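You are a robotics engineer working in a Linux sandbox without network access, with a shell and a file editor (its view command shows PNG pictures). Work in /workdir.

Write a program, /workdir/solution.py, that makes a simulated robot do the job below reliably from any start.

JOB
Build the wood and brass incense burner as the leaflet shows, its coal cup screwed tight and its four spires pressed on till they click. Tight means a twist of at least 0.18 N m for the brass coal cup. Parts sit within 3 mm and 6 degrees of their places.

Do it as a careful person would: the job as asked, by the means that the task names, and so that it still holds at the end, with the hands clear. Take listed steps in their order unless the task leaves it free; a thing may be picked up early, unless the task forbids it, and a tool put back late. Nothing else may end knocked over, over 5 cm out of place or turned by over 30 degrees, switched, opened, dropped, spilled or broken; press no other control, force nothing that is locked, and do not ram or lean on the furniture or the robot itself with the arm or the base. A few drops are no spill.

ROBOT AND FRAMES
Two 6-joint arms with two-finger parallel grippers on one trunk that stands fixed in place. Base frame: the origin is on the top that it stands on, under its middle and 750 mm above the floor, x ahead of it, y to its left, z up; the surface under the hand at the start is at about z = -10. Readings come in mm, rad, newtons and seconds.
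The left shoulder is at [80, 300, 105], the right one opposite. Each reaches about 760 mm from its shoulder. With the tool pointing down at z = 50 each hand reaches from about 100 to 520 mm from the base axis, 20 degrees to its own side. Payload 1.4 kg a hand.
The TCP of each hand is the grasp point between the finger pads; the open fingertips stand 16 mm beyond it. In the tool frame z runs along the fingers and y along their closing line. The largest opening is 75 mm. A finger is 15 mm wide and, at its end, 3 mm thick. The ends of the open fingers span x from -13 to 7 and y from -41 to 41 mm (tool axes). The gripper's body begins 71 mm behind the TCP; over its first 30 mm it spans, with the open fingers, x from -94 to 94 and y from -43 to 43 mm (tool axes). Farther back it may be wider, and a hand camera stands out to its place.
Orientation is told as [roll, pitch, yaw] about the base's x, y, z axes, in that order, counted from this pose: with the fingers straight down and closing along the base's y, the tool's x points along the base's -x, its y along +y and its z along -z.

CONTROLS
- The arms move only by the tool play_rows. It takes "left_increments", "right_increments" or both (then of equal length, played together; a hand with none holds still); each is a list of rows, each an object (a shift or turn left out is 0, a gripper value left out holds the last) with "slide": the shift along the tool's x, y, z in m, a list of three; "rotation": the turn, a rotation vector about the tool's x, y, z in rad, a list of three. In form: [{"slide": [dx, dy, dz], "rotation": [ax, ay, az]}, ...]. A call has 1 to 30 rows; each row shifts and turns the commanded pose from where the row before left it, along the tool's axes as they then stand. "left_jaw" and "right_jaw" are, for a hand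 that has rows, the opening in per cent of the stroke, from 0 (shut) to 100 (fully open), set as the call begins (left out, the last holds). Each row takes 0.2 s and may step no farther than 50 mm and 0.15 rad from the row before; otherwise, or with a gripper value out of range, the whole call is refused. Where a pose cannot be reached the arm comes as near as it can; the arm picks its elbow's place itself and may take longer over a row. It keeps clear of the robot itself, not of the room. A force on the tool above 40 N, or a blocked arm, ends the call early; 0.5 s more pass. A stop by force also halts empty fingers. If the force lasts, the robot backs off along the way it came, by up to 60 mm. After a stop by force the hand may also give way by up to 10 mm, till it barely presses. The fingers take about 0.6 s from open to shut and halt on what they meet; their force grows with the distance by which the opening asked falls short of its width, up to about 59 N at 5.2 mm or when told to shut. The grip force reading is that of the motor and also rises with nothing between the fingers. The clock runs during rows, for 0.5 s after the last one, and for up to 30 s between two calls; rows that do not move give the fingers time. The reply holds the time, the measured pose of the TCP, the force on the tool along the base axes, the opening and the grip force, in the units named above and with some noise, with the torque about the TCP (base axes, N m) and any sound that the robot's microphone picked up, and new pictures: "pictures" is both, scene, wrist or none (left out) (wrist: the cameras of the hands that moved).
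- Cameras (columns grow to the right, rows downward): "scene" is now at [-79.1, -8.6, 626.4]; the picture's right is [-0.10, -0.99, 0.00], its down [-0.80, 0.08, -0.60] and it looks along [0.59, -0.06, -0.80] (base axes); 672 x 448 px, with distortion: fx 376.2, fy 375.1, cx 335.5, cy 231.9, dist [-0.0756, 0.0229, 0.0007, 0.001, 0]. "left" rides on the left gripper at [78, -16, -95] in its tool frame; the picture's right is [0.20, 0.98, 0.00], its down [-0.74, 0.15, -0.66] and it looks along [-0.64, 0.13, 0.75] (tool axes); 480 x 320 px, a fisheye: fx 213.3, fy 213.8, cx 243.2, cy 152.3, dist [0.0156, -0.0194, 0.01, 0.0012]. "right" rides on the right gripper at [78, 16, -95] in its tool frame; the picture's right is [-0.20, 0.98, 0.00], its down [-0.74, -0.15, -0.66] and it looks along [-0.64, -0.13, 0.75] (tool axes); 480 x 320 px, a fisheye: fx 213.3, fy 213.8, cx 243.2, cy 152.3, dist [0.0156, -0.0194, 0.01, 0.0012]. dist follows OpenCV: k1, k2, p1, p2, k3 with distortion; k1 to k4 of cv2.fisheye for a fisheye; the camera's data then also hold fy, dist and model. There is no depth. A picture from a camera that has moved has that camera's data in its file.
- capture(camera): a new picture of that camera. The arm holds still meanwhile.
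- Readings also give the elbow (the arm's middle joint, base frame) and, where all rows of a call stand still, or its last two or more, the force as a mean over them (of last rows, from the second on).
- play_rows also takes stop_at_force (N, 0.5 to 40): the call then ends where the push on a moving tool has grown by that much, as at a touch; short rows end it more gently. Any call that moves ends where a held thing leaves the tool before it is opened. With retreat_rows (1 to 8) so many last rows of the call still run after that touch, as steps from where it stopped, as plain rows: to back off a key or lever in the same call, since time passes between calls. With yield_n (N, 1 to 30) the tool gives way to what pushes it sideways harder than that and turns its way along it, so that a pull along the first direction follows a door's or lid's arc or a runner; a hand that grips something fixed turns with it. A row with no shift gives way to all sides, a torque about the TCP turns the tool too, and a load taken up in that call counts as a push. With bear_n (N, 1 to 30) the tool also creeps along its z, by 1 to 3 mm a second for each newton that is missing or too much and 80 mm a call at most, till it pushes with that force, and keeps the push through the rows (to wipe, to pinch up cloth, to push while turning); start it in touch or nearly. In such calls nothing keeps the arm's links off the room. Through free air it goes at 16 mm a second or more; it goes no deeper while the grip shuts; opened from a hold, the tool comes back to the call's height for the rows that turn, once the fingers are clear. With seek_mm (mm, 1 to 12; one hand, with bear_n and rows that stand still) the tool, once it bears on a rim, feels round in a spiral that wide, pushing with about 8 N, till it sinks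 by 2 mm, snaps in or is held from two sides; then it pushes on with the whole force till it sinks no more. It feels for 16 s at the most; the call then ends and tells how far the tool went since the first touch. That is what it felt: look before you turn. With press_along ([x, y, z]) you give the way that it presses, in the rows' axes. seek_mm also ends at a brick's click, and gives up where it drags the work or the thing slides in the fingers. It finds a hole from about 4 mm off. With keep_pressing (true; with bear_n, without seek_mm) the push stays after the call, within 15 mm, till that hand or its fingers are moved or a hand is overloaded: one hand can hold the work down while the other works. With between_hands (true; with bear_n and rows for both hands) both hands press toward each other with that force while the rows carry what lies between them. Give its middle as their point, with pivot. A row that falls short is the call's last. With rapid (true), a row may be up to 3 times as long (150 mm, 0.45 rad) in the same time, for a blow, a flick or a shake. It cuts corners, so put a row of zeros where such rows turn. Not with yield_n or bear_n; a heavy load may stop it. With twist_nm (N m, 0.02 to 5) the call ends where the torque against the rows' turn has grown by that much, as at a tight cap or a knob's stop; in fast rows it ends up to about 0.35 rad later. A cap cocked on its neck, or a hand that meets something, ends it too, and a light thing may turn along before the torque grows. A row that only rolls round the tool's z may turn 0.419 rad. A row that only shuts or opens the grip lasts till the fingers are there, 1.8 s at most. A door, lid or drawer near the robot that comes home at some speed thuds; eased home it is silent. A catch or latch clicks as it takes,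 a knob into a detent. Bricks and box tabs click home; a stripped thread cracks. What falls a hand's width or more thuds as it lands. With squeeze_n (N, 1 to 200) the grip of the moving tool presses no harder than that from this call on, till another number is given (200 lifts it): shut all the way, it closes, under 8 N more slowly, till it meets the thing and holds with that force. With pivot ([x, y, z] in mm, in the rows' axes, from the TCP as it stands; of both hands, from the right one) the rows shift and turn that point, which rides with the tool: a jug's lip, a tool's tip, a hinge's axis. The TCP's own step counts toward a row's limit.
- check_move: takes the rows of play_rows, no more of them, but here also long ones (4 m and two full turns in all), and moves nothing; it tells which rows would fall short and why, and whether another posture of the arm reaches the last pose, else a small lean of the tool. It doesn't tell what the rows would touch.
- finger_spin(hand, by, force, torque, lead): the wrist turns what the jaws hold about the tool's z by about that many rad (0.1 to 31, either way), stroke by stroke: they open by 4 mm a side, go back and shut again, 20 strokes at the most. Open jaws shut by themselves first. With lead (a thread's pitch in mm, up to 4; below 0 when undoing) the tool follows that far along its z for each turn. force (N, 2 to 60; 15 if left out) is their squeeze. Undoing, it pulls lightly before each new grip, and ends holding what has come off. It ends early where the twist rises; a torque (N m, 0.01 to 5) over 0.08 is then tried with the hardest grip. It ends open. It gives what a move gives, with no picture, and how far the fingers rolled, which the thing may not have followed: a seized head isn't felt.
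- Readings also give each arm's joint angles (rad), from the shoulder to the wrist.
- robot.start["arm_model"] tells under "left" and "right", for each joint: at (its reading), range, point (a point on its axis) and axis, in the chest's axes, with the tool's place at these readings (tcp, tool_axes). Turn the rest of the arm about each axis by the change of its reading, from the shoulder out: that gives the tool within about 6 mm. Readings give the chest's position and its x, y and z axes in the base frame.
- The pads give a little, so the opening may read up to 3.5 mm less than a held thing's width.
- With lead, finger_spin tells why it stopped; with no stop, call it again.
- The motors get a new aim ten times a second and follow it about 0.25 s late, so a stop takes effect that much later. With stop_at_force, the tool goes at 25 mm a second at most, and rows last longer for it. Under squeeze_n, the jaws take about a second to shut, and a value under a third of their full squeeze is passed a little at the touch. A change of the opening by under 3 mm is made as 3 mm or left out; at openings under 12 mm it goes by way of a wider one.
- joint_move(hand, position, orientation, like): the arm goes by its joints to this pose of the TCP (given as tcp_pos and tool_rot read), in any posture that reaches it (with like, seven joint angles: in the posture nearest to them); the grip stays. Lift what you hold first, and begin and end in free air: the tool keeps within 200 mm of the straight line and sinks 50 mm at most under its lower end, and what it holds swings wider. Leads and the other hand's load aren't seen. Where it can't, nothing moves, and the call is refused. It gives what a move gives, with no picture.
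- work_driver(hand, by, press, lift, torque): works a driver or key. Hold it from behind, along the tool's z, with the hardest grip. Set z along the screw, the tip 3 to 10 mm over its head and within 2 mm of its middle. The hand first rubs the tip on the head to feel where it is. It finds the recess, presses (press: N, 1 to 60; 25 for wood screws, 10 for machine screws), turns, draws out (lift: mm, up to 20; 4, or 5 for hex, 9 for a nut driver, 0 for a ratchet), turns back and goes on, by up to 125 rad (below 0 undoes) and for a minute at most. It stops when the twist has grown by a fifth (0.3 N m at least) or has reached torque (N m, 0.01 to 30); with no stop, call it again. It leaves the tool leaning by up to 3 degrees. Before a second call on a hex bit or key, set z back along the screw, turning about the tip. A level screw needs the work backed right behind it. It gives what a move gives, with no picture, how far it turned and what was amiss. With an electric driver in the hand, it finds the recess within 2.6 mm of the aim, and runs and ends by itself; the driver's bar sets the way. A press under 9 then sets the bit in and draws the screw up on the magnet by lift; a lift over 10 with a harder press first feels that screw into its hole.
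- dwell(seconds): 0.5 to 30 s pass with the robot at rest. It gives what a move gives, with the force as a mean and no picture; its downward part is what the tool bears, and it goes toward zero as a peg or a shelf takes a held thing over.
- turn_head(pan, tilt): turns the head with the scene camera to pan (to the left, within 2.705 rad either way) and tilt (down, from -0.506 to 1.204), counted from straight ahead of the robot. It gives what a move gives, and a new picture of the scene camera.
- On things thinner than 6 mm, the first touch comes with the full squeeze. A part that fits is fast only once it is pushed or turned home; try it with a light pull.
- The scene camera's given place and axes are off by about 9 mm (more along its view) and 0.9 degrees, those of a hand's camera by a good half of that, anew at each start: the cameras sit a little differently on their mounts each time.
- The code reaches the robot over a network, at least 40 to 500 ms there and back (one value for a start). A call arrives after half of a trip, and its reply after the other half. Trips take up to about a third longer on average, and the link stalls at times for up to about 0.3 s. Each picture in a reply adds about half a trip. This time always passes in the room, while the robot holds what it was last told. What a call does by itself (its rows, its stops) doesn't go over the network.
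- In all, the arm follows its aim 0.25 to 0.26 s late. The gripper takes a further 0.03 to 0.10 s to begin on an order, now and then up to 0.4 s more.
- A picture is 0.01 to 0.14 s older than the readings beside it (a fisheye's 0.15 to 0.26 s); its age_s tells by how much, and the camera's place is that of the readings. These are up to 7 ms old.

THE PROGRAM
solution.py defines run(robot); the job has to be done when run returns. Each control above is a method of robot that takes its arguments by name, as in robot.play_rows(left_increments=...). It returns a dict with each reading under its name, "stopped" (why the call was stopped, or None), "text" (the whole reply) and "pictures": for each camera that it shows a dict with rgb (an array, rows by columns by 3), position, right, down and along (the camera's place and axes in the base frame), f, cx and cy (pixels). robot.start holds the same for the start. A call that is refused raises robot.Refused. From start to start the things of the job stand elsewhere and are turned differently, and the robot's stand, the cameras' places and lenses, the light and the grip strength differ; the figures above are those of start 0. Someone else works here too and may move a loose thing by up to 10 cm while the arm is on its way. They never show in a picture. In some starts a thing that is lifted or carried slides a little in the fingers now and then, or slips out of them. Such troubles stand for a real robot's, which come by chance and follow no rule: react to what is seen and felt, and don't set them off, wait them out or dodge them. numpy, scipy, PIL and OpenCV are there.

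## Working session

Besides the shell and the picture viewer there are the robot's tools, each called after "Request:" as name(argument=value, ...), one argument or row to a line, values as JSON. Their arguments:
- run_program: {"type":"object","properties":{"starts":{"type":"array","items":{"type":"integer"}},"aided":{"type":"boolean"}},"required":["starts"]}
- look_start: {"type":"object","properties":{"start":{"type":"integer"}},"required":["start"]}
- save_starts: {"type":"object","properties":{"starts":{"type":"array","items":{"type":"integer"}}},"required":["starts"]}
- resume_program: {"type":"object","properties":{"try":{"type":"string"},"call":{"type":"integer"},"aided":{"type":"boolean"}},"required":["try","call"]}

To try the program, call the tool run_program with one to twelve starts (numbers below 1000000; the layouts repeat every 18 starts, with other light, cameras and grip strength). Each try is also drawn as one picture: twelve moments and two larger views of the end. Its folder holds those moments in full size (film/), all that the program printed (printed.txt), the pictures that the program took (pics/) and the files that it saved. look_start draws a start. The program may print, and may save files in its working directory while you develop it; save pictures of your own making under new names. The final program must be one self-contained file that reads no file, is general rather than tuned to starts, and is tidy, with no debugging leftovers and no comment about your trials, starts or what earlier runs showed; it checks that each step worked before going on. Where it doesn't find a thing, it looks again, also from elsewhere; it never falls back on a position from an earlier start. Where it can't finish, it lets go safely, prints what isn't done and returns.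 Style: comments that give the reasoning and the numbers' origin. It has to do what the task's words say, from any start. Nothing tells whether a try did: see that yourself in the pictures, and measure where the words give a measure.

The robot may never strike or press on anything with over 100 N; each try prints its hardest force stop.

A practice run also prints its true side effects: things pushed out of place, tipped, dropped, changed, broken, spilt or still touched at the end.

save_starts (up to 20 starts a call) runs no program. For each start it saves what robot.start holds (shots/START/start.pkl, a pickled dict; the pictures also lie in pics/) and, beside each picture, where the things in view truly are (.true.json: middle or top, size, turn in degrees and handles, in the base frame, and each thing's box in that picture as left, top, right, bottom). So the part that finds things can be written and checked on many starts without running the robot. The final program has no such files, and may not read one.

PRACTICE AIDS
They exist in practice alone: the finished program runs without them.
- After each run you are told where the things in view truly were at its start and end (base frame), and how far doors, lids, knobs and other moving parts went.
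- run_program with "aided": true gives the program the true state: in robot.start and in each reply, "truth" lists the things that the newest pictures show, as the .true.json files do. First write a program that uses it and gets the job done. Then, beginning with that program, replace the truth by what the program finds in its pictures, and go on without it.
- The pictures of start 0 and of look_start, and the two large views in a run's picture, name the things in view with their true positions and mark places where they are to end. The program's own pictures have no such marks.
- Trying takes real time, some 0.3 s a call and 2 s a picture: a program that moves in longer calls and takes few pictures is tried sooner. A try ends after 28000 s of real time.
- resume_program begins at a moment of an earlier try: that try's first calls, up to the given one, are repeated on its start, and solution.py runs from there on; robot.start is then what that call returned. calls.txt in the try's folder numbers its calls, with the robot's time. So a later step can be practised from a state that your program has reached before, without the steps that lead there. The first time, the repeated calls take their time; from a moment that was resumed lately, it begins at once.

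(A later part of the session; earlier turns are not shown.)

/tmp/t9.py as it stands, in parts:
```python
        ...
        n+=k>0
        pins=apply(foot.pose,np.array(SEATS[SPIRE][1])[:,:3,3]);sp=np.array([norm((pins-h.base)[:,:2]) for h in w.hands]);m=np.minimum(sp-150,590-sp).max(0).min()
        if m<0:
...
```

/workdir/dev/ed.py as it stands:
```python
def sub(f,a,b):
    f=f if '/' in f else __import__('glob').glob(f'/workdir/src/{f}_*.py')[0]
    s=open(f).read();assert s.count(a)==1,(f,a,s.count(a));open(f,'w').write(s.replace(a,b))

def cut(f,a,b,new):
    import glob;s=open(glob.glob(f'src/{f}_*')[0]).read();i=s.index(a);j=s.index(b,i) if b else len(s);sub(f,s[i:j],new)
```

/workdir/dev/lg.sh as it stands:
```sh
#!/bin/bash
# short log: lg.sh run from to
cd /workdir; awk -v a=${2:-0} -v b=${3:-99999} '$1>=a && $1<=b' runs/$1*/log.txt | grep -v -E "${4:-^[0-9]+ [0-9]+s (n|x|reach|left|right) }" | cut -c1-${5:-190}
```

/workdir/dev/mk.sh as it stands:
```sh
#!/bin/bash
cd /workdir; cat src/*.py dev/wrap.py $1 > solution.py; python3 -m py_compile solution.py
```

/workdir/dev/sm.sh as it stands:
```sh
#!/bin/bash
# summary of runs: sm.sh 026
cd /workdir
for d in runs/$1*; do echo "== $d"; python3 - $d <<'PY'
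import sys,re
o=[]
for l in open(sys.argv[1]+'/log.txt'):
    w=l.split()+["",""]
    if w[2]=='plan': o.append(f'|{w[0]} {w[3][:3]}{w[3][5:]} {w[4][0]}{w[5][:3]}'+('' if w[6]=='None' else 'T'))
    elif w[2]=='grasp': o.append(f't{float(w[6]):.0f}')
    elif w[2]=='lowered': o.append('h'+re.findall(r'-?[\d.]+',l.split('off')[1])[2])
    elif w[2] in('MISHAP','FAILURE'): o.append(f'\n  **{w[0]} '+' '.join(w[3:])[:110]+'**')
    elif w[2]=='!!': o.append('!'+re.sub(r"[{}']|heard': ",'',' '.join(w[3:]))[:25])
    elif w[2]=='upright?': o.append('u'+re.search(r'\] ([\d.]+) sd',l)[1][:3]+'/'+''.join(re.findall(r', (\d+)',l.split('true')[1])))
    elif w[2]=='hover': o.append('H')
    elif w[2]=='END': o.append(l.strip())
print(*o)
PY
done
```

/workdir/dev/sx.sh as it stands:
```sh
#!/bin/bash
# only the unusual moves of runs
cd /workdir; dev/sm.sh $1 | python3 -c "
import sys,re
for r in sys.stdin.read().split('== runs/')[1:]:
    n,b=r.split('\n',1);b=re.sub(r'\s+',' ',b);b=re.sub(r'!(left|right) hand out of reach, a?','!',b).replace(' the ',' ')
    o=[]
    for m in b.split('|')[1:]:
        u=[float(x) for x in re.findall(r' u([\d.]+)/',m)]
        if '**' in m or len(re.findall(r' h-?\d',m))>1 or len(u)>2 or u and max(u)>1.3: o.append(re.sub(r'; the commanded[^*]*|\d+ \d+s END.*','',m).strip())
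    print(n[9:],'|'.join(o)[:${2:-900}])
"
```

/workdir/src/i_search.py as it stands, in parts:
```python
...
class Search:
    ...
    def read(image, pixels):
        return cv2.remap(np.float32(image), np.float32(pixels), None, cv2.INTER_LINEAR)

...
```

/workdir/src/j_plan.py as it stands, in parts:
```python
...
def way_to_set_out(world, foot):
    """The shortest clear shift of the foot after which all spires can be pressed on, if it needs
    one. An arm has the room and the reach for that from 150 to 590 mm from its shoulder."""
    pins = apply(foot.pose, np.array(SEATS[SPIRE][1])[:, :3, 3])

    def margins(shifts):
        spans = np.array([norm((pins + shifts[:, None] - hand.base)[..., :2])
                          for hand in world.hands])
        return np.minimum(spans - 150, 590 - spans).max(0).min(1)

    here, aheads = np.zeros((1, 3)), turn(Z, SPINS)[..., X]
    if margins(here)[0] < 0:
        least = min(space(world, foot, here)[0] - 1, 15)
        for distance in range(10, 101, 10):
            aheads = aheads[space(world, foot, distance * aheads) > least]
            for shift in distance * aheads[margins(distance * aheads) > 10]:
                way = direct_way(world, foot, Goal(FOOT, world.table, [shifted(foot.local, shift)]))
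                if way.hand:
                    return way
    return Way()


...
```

Request:
run_program(
  starts=[200,204],
  aided=true,
)

```text
start 200: the program ran to its end; ended at 148 s after 92 calls; force stops 0; side effects: none; picture: runs/085_start200/film.png
truly, at the start (base frame, mm): incense burner foot middle [428.0, -143.0, 67.0], turned 141.0 degrees; turned pillar middle [362.0, 153.0, 44.0], turned -120.0 degrees; turned pillar middle [336.0, 108.0, 44.0], turned -120.0 degrees; turned pillar middle [317.0, 179.0, 44.0], turned -120.0 degrees; turned pillar middle [291.0, 134.0, 44.0], turned -120.0 degrees; red middle spindle middle [429.0, 222.0, 24.0], turned 26.0 degrees; incense burner head middle [223.0, -119.0, 20.0], turned -140.0 degrees; pierced brass dome middle [355.0, -340.0, 17.0], turned 133.0 degrees; brass coal cup middle [496.0, -365.0, 19.0], turned 179.0 degrees; brass corner spire middle [116.0, 221.0, 0.0], turned -45.0 degrees; brass corner spire middle [182.0, 229.0, 0.0], turned -96.0 degrees; brass corner spire middle [309.0, 40.0, 0.0], turned 145.0 degrees; brass corner spire middle [207.0, 99.0, 0.0], turned 38.0 degrees; pillar holder middle [327.0, 144.0, 2.0], turned -120.0 degrees; leaflet middle [599.0, 186.0, 125.0], turned -90.0 degrees; tin of brass polish middle [705.0, -492.0, 6.0], turned -77.0 degrees
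truly, at the end (base frame, mm): incense burner foot middle [475.0, -197.0, 67.0], turned 141.0 degrees; turned pillar middle [362.0, 153.0, 44.0], turned -120.0 degrees; turned pillar middle [336.0, 108.0, 44.0], turned -120.0 degrees; turned pillar middle [317.0, 179.0, 44.0], turned -120.0 degrees; turned pillar middle [291.0, 134.0, 44.0], turned -120.0 degrees; red middle spindle middle [476.0, -197.0, 78.0], turned -31.0 degrees; incense burner head middle [223.0, -119.0, 20.0], turned -140.0 degrees; pierced brass dome middle [355.0, -340.0, 17.0], turned 133.0 degrees; brass coal cup middle [496.0, -365.0, 19.0], turned 179.0 degrees; brass corner spire middle [116.0, 221.0, 0.0], turned -45.0 degrees; brass corner spire middle [182.0, 229.0, 0.0], turned -96.0 degrees; brass corner spire middle [309.0, 40.0, 0.0], turned 145.0 degrees; brass corner spire middle [207.0, 99.0, 0.0], turned 38.0 degrees
FAILURE dev stop

start 204: the program ran to its end; ended at 157 s after 90 calls; force stops 0; side effects: none; picture: runs/085_start204/film.png
truly, at the start (base frame, mm): incense burner foot middle [202.0, -214.0, 70.0], turned 9.0 degrees; turned pillar middle [285.0, -26.0, 47.0], turned -126.0 degrees; turned pillar middle [255.0, -68.0, 47.0], turned -126.0 degrees; turned pillar middle [243.0, 5.0, 47.0], turned -126.0 degrees; turned pillar middle [213.0, -37.0, 47.0], turned -126.0 degrees; red middle spindle middle [244.0, 178.0, 27.0], turned 57.0 degrees; incense burner head middle [219.0, -447.0, 23.0], turned 48.0 degrees; pierced brass dome middle [388.0, -369.0, 20.0], turned 91.0 degrees; brass coal cup middle [378.0, -598.0, 22.0], turned -150.0 degrees; brass corner spire middle [395.0, 8.0, 3.0], turned -96.0 degrees; brass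 corner spire middle [351.0, -289.0, 3.0], turned 31.0 degrees; brass corner spire middle [365.0, -193.0, 3.0], turned 103.0 degrees; brass corner spire middle [52.0, 80.0, 3.0], turned -15.0 degrees; pillar holder middle [249.0, -31.0, 5.0], turned -126.0 degrees; leaflet middle [654.0, -87.0, 128.0], turned -100.0 degrees; black cake of wool middle [665.0, 624.0, 25.0], turned -93.0 degrees
truly, at the end (base frame, mm): incense burner foot middle [239.0, -273.0, 70.0], turned 9.0 degrees; turned pillar middle [285.0, -26.0, 47.0], turned -126.0 degrees; turned pillar middle [255.0, -68.0, 47.0], turned -126.0 degrees; turned pillar middle [243.0, 5.0, 47.0], turned -126.0 degrees; turned pillar middle [213.0, -37.0, 47.0], turned -126.0 degrees; red middle spindle middle [238.0, -273.0, 81.0], turned -44.0 degrees; incense burner head middle [219.0, -447.0, 23.0], turned 48.0 degrees; pierced brass dome middle [388.0, -369.0, 20.0], turned 91.0 degrees; brass coal cup middle [378.0, -598.0, 22.0], turned -150.0 degrees; brass corner spire middle [395.0, 8.0, 3.0], turned -96.0 degrees; brass corner spire middle [351.0, -289.0, 3.0], turned 31.0 degrees; brass corner spire middle [365.0, -193.0, 3.0], turned 103.0 degrees; brass corner spire middle [52.0, 80.0, 3.0], turned -15.0 degrees
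FAILURE dev stop
```

```bash
cd /workdir && for s in 200 204; do sed -n '/set out/,/ADVANCE/p' runs/085_start$s/log.txt | cut -c1-150 | head -32; done
```

```text
23 49s !! set out right 0.17 [ 416.5 -141.1 24.5] [ 49.5 -49.5]
26 52s   pic12 r: foot+95(3.1,-6.0)
28 54s   pic13 r: foot+95(1.1,-0.2)
30 56s   pic14 r: foot+91(0.6,-0.1)
30 56s reach 0 [ 0.6 0.8 -1. ] push [ 0.5 0. -1. ]
31 59s grasp right foot tilt 19.88 push [ 0.3 -0. -4.4] tz 7 -10 F [-0.2 -0.4 -0.3] w 5.4
32 60s n off [-0.1 -0.8 0.4] [-0.4 0.3 0. ] push [-0.1 -0.1 -2.1] tz -3 -20 F [2.1 0.5 2.9] w 5.4
33 61s n off [-1.9 -3.4 1.1] [-0.9 0.5 0.1] push [-0.2 -0.1 -0.4] tz -16 10 F [0.4 0.2 3. ] w 5.4
34 63s TRUE foot(429,-152,69 y142 t1)
34 63s n off [ 7.5 -9. 2.8] [-1.3 0.4 -0.1] push [0.1 0.1 0.2] tz 22 -40 F [ 0.2 -0. 2.9] w 5.4
35 65s TRUE foot(443,-160,72 y141 t0)
35 65s n off [23.6 -5.5 5.6] [-0.3 -0. -0.4] push [0.1 0.1 0.3] tz 66 -30 F [5.2 1. 6.4] w 5.4
36 66s TRUE foot(452,-169,73 y142 t1)
36 66s n off [36.6 -6.3 6.7] [-0.1 -0.4 -0.1] push [0. 0.3 0.1] tz 52 -30 F [1.5 0.6 4. ] w 5.4
37 68s TRUE foot(458,-179,73 y141 t1)
37 68s n off [46.3 -9.5 6.2] [ 0.1 -0.1 -0.2] push [ 0.1 0.2 -0.1] tz 25 0 F [-0.1 -0.1 3.7] w 5.4
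38 70s TRUE foot(469,-187,72 y141 t1)
38 70s n off [60.3 -8.7 5.5] [ 0.1 -0.2 -0.3] push [-0.2 0.2 0.3] tz 16 -30 F [2.1 0.7 5.8] w 5.4
39 71s TRUE foot(475,-196,73 y141 t0)
39 71s n off [ 70.1 -12.7 6.8] [-0.1 0.2 -0.6] push [0. 0.1 0.1] tz 16 -40 F [5.7 1.1 6.1] w 5.4
39 71s lower off [-0.4 -0.1 6.5] [ 0. 0.3 -0.1] push [0. 0.1 0.1] tz 16 -40 F [5.7 1.1 6.1] w 5.4 sd [3.3 5.2 1.7 0.7 0.8 2.1]
40 72s n off [-0.1 -0.2 6.6] [-0.1 0. -0.1] push [ 0.3 0.2 -0.8] tz 29 -20 F [-0.3 -0.2 3.3] w 5.4
41 74s TRUE foot(474,-197,70 y141 t0)
41 74s n off [-1. -0.6 3.5] [-0.2 0.2 0.1] push [ 0.4 0.2 -0.6] tz 28 -10 F [ 0.7 -0.1 3.8] w 5.4
42 75s n off [0.2 0.4 0.7] [ 0. -0. 0.] push [ 0.3 0.2 -0.5] tz 26 -30 F [-1.9 -0.2 1.9] w 5.4
43 76s TRUE foot(475,-197,67 y141 t0)
43 76s n off [1.3 1.5 0.6] [ 0.5 -0.3 0. ] push [ 0.2 0.1 -1.5] tz 13 10 F [-3. -0.4 -0.1] w 5.4
44 78s n off [1.1 1.5 0.5] [ 0.3 -0.2 0. ] push [ 0.3 0. -2.5] tz 6 0 F [1.8 0.2 2.7] w 5.4
45 79s n off [0.5 0.8 0.3] [ 0.1 -0.2 0. ] push [ 0.4 0.1 -3.6] tz 9 -10 F [1.7 0.3 2. ] w 5.4
45 79s lowered None off [0.5 0.8 0.3] [ 0.1 -0.2 0. ] push [ 0.4 0.1 -3.6] tz 9 -10 F [1.7 0.3 2. ] w 5.4
48 82s   pic15 r: foot+96(1.6,-0.4)
49 82s   pic16 r: cup+92(6.4,7.8) foot-17
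26 58s !! set out right 0.67 [ 203. -218. 20.1] [ 35. -60.6]
29 64s   pic16 r: foot+97(11.8,-1.4)
31 66s   pic17 r: foot+95(1.2,-0.3)
33 68s   pic18 r: foot+91(0.3,-0.1)
33 68s reach 0 [ 0.4 -0.8 0. ] push [ 0. 0.3 -0.3]
34 71s grasp right foot tilt 19.99 push [ 0. 0.3 -3.9] tz 64 -50 F [-0.1 -0.7 0.2] w 5.6
35 72s n off [-2. -1. 0.6] [-0.1 0.3 -0.2] push [-0.7 -0.2 0.7] tz 76 -70 F [1.7 0.6 3.8] w 5.6
36 73s TRUE foot(198,-215,74 y9 t1)
36 73s n off [-6.1 -1.5 3.7] [-0.3 1.2 0.4] push [-0.5 -0.2 2.1] tz 12 0 F [0.5 0.3 4.2] w 5.6
37 75s TRUE foot(205,-224,77 y9 t1)
37 75s n off [ 0.7 -12. 6.8] [-0.2 0.6 0. ] push [-0. 0.1 0.7] tz 11 -40 F [-1.3 -2.1 2.3] w 5.6
38 77s TRUE foot(215,-232,77 y9 t0)
38 77s n off [ 9.6 -20.4 6.2] [ 0.2 -0.1 0. ] push [-0. 0. 0.4] tz 21 -20 F [-0.7 -0.7 3.1] w 5.6
39 79s TRUE foot(220,-244,76 y9 t0)
39 79s n off [ 13.1 -32.6 5.7] [ 0.3 0.1 -0.2] push [ 0. -0. 0.4] tz 27 -70 F [ 2. -1.9 6.4] w 5.6
40 80s TRUE foot(225,-253,75 y9 t0)
40 80s n off [ 16. -42.4 5. ] [0. 0.1 0.1] push [0.1 0. 0.6] tz 57 -30 F [-0. -0.7 2.9] w 5.6
41 82s TRUE foot(234,-263,76 y9 t0)
41 82s n off [ 23.8 -54. 5.6] [0. 0.2 0.5] push [-0.1 0.1 1.1] tz 6 -50 F [ 2. -1.5 6.3] w 5.6
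42 83s TRUE foot(239,-273,76 y9 t0)
42 83s n off [ 27.2 -64.2 6.2] [0.2 0.1 0.2] push [0. 0.1 0.7] tz -6 -30 F [ 0.8 -0.2 4.7] w 5.6
42 83s lower off [ 0.1 -0.3 6.4] [-0. 0. 0.] push [0. 0.1 0.7] tz -6 -30 F [ 0.8 -0.2 4.7] w 5.6 sd [4. 3.6 1.1 0.8 0.8 2.1]
43 85s n off [1.1 0.2 5.3] [-0. -0.1 0. ] push [ 0.2 0.1 -0.3] tz -5 -20 F [-0.6 0.2 3.2] w 5.6
44 86s TRUE foot(240,-273,72 y9 t0)
44 86s n off [ 0.5 -0. 2.9] [-0. 0. 0.] push [ 0.1 0.1 -0.3] tz -3 20 F [-1. 0.7 3.1] w 5.6
45 88s n off [-0. 0.2 1.1] [ 0. -0.2 -0.1] push [ 0.3 0.1 -1.1] tz 10 -20 F [-1.1 -0.4 3.9] w 5.6
46 89s n off [0.3 0.3 0.7] [-0. -0.4 -0. ] push [ 0.7 0.2 -3.7] tz 15 10 F [ 0.4 -1.3 0.1] w 5.6
46 89s lowered None off [0.3 0.3 0.7] [-0. -0.4 -0. ] push [ 0.7 0.2 -3.7] tz 15 10 F [ 0.4 -1.3 0.1] w 5.6
49 92s   pic19 r: foot+94(0.4,-0.1) head+97(1.1,0.8)
50 92s   pic20 r: head+97(0.1,0.5) pilla3+94(2.4,-0.7) pilla2+97(0.8,-0.1)
51 92s   pic21 s: head+83(0.1,0.1) holde+99(0.3,-0.4) spind+98(0.2,-0.2) cup+85(0.3,0.4) spire1+98(0.2,0.1) spire0+84(0.2,-0.0) spire2+97(0.2,0.1) spi
51 92s adopt foot [ 238.5 -281. 27. ] 0 True
```

```bash
cd /workdir && python3 - <<'EOF'
exec(open('dev/ed.py').read())
sub('j','''    one. An arm has the room and the reach for that from 150 to 590 mm from its shoulder."""''','''    one. By its kinematics an arm can press from 150 to 600 mm from its shoulder; 15 mm are
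    allowed for its errors."""''')
sub('j','np.minimum(spans - 150, 590 - spans).max(0).min(1)','np.minimum(spans - 150, 600 - spans).max(0).min(1) - 15')
sub('j','here)[0] - 1, 15)','here)[0] - 1, 12)')
EOF
sed -i 's/sp-150,590-sp/sp-165,585-sp/' /tmp/t9.py; python3 /tmp/t9.py | sed 's/np.float64//; s/array//'; cp /tmp/t9.py dev/t9.py; dev/mk.sh
```

```text
6 1 [ 178. -308.] -64 ('left', (1.3), ([  0., 100.])) 0.2
17 4 [ 243. -287.] -5 ('right', (0.4), ([20.,  0.])) 0.2
1007 1 [ 225. -253.] -31 ('right', (0.5), ([50.,  0.])) 0.3
1007 3 [ 277. -301.] -2 ('right', (0.2), ([10., 17.])) 0.3
1015 3 [ 218. -428.] -22 ('right', (0.2), ([40.,  0.])) 0.3
1025 6 [ 248. -256.] -8 ('right', (0.3), ([20.,  0.])) 0.3
1032 1 [ 188. -283.] -64 ('left', (0.8), ([ 0., 80.])) 0.2
1032 3 [ 256. -240.] -13 ('right', (0.2), ([28., 28.])) 0.3
1032 5 [ 248. -271.] -18 ('right', (0.3), ([ 0., 80.])) 0.3
1032 6 [ 238. -281.] -24 ('right', (0.5), ([ 0., 90.])) 0.3
1043 1 [ 253. -256.] -3 ('right', (0.3), ([20.,  0.])) 0.3
1043 2 [ 254. -253.] -3 ('right', (0.3), ([20.,  0.])) 0.3
1043 4 [ 238. -207.] -7 ('right', (0.3), ([ 5., 19.])) 0.3
1043 6 [ 216. -234.] -29 ('right', (0.7), ([ 0., 40.])) 0.3
1050 4 [ 198. -290.] -58 ('left', (0.8), ([ 0., 90.])) 0.2
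1050 5 [ 235. -285.] -26 ('right', (0.5), ([ 0., 90.])) 0.3
1051 3 [ 226. -456.] -2 ('right', (0.1), ([20.,  0.])) 0.3
335 [(2, 11), (14, 10), (1004, 10), (1010, 0), (1014, 3), (1022, 10), (1028, 0), (1040, 10), (1046, 0), (1058, 10)]
```

Request:
run_program(
  starts=[222,223,1028,1046],
  aided=true,
)

```text
start 222: the program ran to its end; ended at 1261 s after 826 calls; force stops 0; side effects: none; picture: runs/086_start222/film.png
truly, at the start (base frame, mm): incense burner foot middle [208.0, -114.0, 74.0], turned 9.0 degrees; turned pillar middle [291.0, 74.0, 51.0], turned -126.0 degrees; turned pillar middle [261.0, 32.0, 51.0], turned -126.0 degrees; turned pillar middle [249.0, 105.0, 51.0], turned -126.0 degrees; turned pillar middle [219.0, 63.0, 51.0], turned -126.0 degrees; red middle spindle middle [250.0, 277.0, 31.0], turned 57.0 degrees; incense burner head middle [225.0, -347.0, 27.0], turned 48.0 degrees; pierced brass dome middle [394.0, -269.0, 24.0], turned 91.0 degrees; brass coal cup middle [384.0, -499.0, 26.0], turned -150.0 degrees; brass corner spire middle [400.0, 108.0, 7.0], turned -96.0 degrees; brass corner spire middle [357.0, -189.0, 7.0], turned 31.0 degrees; brass corner spire middle [371.0, -93.0, 7.0], turned 103.0 degrees; brass corner spire middle [58.0, 180.0, 7.0], turned -15.0 degrees; pillar holder middle [255.0, 69.0, 9.0], turned -126.0 degrees; leaflet middle [660.0, 12.0, 132.0], turned -100.0 degrees; tin of brass polish middle [645.0, -577.0, 13.0], turned -81.0 degrees
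truly, at the end (base frame, mm): incense burner foot middle [211.0, -118.0, 74.0], turned 8.0 degrees; turned pillar middle [244.0, -144.0, 85.0], turned -113.0 degrees; turned pillar middle [185.0, -151.0, 85.0], turned 172.0 degrees; turned pillar middle [237.0, -85.0, 85.0], turned -158.0 degrees; turned pillar middle [177.0, -92.0, 85.0], turned -128.0 degrees; red middle spindle middle [211.0, -118.0, 85.0], turned -44.0 degrees; incense burner head middle [211.0, -118.0, 145.0], turned -173.0 degrees; pierced brass dome middle [211.0, -119.0, 211.0], turned 141.0 degrees; brass coal cup middle [211.0, -118.0, 166.0], turned -144.0 degrees; brass corner spire middle [165.0, -177.0, 181.0], turned 134.0 degrees; brass corner spire middle [153.0, -72.0, 181.0], turned -114.0 degrees; brass corner spire middle [257.0, -60.0, 181.0], turned -146.0 degrees; brass corner spire middle [269.0, -164.0, 181.0], turned 173.0 degrees
BUILT

start 223: the program ran to its end; ended at 1374 s after 900 calls; force stops 0; side effects: none; picture: runs/086_start223/film.png
truly, at the start (base frame, mm): incense burner foot middle [309.0, -425.0, 67.0], turned -23.0 degrees; turned pillar middle [241.0, 85.0, 43.0], turned -63.0 degrees; turned pillar middle [264.0, 38.0, 43.0], turned -63.0 degrees; turned pillar middle [195.0, 61.0, 43.0], turned -63.0 degrees; turned pillar middle [218.0, 15.0, 43.0], turned -63.0 degrees; red middle spindle middle [154.0, -85.0, 23.0], turned -151.0 degrees; incense burner head middle [304.0, -158.0, 19.0], turned 137.0 degrees; pierced brass dome middle [48.0, -482.0, 16.0], turned -51.0 degrees; brass coal cup middle [135.0, -183.0, 18.0], turned 142.0 degrees; brass corner spire middle [400.0, 98.0, -1.0], turned 31.0 degrees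; brass corner spire middle [60.0, -108.0, -1.0], turned -82.0 degrees; brass corner spire middle [345.0, 90.0, -1.0], turned 77.0 degrees; brass corner spire middle [71.0, 46.0, -1.0], turned -79.0 degrees; leaflet middle [569.0, -118.0, 124.0], turned -92.0 degrees; pillar holder middle [229.0, 50.0, 1.0], turned -63.0 degrees; tin of brass polish middle [563.0, -580.0, 5.0], turned -78.0 degrees
truly, at the end (base frame, mm): incense burner foot middle [307.0, -424.0, 67.0], turned -24.0 degrees; turned pillar middle [347.0, -409.0, 77.0], turned -115.0 degrees; turned pillar middle [267.0, -438.0, 77.0], turned -128.0 degrees; turned pillar middle [292.0, -384.0, 77.0], turned 168.0 degrees; red middle spindle middle [306.0, -423.0, 77.0], turned 134.0 degrees; incense burner head middle [307.0, -424.0, 137.0], turned 64.0 degrees; pierced brass dome middle [306.0, -424.0, 203.0], turned 58.0 degrees; brass coal cup middle [307.0, -424.0, 158.0], turned 62.0 degrees; brass corner spire middle [332.0, -494.0, 174.0], turned 66.0 degrees; brass corner spire middle [237.0, -448.0, 174.0], turned 139.0 degrees; brass corner spire middle [282.0, -353.0, 174.0], turned 108.0 degrees; brass corner spire middle [377.0, -399.0, 174.0], turned 136.0 degrees
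BUILT

start 1028: the program ran to its end; ended at 1282 s after 782 calls; force stops 0; side effects: none; picture: runs/086_start1028/film.png
truly, at the start (base frame, mm): incense burner foot middle [428.0, -143.0, 66.0], turned 141.0 degrees; turned pillar middle [362.0, 153.0, 43.0], turned -120.0 degrees; turned pillar middle [336.0, 108.0, 43.0], turned -120.0 degrees; turned pillar middle [317.0, 179.0, 43.0], turned -120.0 degrees; turned pillar middle [291.0, 134.0, 43.0], turned -120.0 degrees; red middle spindle middle [429.0, 222.0, 23.0], turned 26.0 degrees; incense burner head middle [223.0, -119.0, 19.0], turned -140.0 degrees; pierced brass dome middle [355.0, -340.0, 16.0], turned 133.0 degrees; brass coal cup middle [496.0, -365.0, 18.0], turned 179.0 degrees; brass corner spire middle [116.0, 221.0, -1.0], turned -45.0 degrees; brass corner spire middle [182.0, 229.0, -1.0], turned -96.0 degrees; brass corner spire middle [309.0, 40.0, -1.0], turned 145.0 degrees; brass corner spire middle [207.0, 99.0, -1.0], turned 38.0 degrees; pillar holder middle [327.0, 144.0, 1.0], turned -120.0 degrees; leaflet middle [599.0, 186.0, 124.0], turned -90.0 degrees; tin of brass polish middle [705.0, -492.0, 5.0], turned -77.0 degrees
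truly, at the end (base frame, mm): incense burner foot middle [431.0, -142.0, 66.0], turned 141.0 degrees; turned pillar middle [427.0, -100.0, 77.0], turned -98.0 degrees; turned pillar middle [473.0, -139.0, 77.0], turned 172.0 degrees; turned pillar middle [389.0, -147.0, 77.0], turned -175.0 degrees; turned pillar middle [435.0, -185.0, 77.0], turned -100.0 degrees; red middle spindle middle [431.0, -143.0, 77.0], turned -18.0 degrees; incense burner head middle [432.0, -143.0, 137.0], turned 140.0 degrees; pierced brass dome middle [431.0, -143.0, 203.0], turned 152.0 degrees; brass coal cup middle [431.0, -142.0, 158.0], turned 112.0 degrees; brass corner spire middle [505.0, -136.0, 173.0], turned 123.0 degrees; brass corner spire middle [425.0, -69.0, 173.0], turned 140.0 degrees; brass corner spire middle [438.0, -217.0, 173.0], turned -162.0 degrees; brass corner spire middle [358.0, -149.0, 173.0], turned -159.0 degrees
BUILT

start 1046: the program ran to its end; ended at 1145 s after 764 calls; force stops 1, the hardest at 40 N; side effects: none; picture: runs/086_start1046/film.png
truly, at the start (base frame, mm): incense burner foot middle [428.0, -143.0, 68.0], turned 141.0 degrees; turned pillar middle [362.0, 153.0, 44.0], turned -120.0 degrees; turned pillar middle [336.0, 108.0, 44.0], turned -120.0 degrees; turned pillar middle [317.0, 179.0, 44.0], turned -120.0 degrees; turned pillar middle [291.0, 134.0, 44.0], turned -120.0 degrees; red middle spindle middle [429.0, 222.0, 24.0], turned 26.0 degrees; incense burner head middle [223.0, -119.0, 20.0], turned -140.0 degrees; pierced brass dome middle [355.0, -340.0, 17.0], turned 133.0 degrees; brass coal cup middle [496.0, -365.0, 19.0], turned 179.0 degrees; brass corner spire middle [116.0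, 221.0, 0.0], turned -45.0 degrees; brass corner spire middle [182.0, 229.0, 0.0], turned -96.0 degrees; brass corner spire middle [309.0, 40.0, 0.0], turned 145.0 degrees; brass corner spire middle [207.0, 99.0, 0.0], turned 38.0 degrees; pillar holder middle [327.0, 144.0, 2.0], turned -120.0 degrees; leaflet middle [599.0, 186.0, 125.0], turned -90.0 degrees; tin of brass polish middle [705.0, -492.0, 6.0], turned -77.0 degrees
truly, at the end (base frame, mm): incense burner foot middle [429.0, -143.0, 68.0], turned 141.0 degrees; turned pillar middle [425.0, -100.0, 78.0], turned -99.0 degrees; turned pillar middle [472.0, -139.0, 78.0], turned 171.0 degrees; turned pillar middle [387.0, -147.0, 78.0], turned -174.0 degrees; turned pillar middle [434.0, -185.0, 78.0], turned -100.0 degrees; red middle spindle middle [430.0, -143.0, 78.0], turned -19.0 degrees; incense burner head middle [429.0, -143.0, 138.0], turned 140.0 degrees; pierced brass dome middle [429.0, -142.0, 204.0], turned 169.0 degrees; brass coal cup middle [429.0, -143.0, 159.0], turned 156.0 degrees; brass corner spire middle [503.0, -136.0, 175.0], turned 120.0 degrees; brass corner spire middle [423.0, -69.0, 175.0], turned 141.0 degrees; brass corner spire middle [436.0, -217.0, 175.0], turned -159.0 degrees; brass corner spire middle [355.0, -149.0, 175.0], turned 124.0 degrees
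BUILT
```

```bash
cd /workdir && dev/sx.sh 086 1100
```

```text
1028 503 spi3 l1.3 **510 spire is not where it was **
1046 237 cup r1.1 !stopped: stopped in row 1 **246 right arm stopped: stopped in row 1 (right hand): force on tool passed its limit at 40 N (the read**
222 175 pil2 l0.1 t24 h10.7 h0.6 u0.5/1 u0.1/0|538 spi1 r1.8 t77 h4.4 h0.5|677 Non Ninf **677 no hand can bring spire to its place **|680 Non Ninf !shove spire0 [ 54.3 182.3 **699 no hand can bring spire to its place **|703 Non Ninf !shove spire0 [102.1 209.7 **703 no hand can bring spire to its place **
223 478 spi3 l1.2 t90 h6.3 h7.9 h2.4
```

```bash
cd /workdir && dev/lg.sh 086_start1046 237 256 XXX 170 | head -24; echo; dev/lg.sh 086_start222 680 725 XXX 150 | head -30
```

```text
237 336s   pic72 r: head+92(0.5,-0.1) foot+90(0.3,0.3)
237 336s sits head True [-0. -0.1 0. ] 0.21
237 336s ADVANCE coal cup
237 336s plan cup right 1.18 None 0.11
240 342s   pic73 r: cup+72(4.8,4.3)
242 344s   pic74 r: cup+70(1.7,-0.1)
244 346s   pic75 r: cup+68(2.4,-0.2)
245 347s reach 1 [0.1 0.3 0.4] push [ 0.4 -0.1 -0.7]
246 348s !! {'stopped': 'stopped in row 1 (right hand): the force on the tool passed its limit at 40 N (the readings are from after the stop); the commanded pose is now t
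246 348s MISHAP the right arm stopped: stopped in row 1 (right hand): the force on the tool passed its limit at 40 N (the readings are from after the stop); the commanded
246 348s DISENGAGE
248 352s ADVANCE coal cup
248 352s plan cup right 1.76 None 0.14
251 355s   pic76 r: cup+82(0.7,-0.2)
253 357s   pic77 r: cup+80(1.7,0.5)
255 359s   pic78 r: cup+71(0.2,-0.3)
256 360s reach 1 [-0.1 -0.2 0.7] push [ 0.4 -0.3 -0.8]

680 1020s   pic146 s:
680 1020s ADVANCE spire
680 1020s plan None None inf None 1.36
680 1020s !! shove spire0 [ 54.3 182.3 5.7]
686 1037s   pic147 l: spire0+78(1.6,0.7)
688 1039s   pic148 l: spire0+55(0.3,-0.0)
691 1044s reach 1 [-0.1 0.5 -0.8] push [-0.7 0.5 -2. ]
693 1048s TRUE spir(61,183,6 y73 t90)
694 1050s TRUE spir(70,187,6 y71 t90)
695 1051s TRUE spir(78,192,6 y87 t90)
696 1053s TRUE spir(85,193,6 y90 t90)
697 1055s TRUE spir(91,193,6 y90 t90)
698 1056s TRUE spir(99,194,7 y98 t90)
699 1058s TRUE spir(103,198,6 y113 t90)
699 1058s MISHAP no hand can bring the spire to its place
699 1058s DISENGAGE
700 1060s TRUE spir(104,202,7 y129 t90)
701 1062s TRUE spir(105,207,6 y153 t90)
702 1062s   pic149 l: spire0+97(0.6,0.5)
702 1062s adopt spire0 [101.5 209.4 7.3] 90 True
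703 1064s   pic150 s:
703 1064s ADVANCE spire
703 1064s plan None None inf None 1.11
703 1064s !! shove spire0 [102.1 209.7 5.7]
703 1064s MISHAP no hand can bring the spire to its place
703 1064s DISENGAGE
706 1070s   pic151 l: holde+65(1.8,-0.3) spire0+98(0.6,0.4)
706 1070s adopt spire0 [102.6 209.2 7.3] 90 True
707 1072s   pic152 s:
707 1072s ADVANCE spire
```

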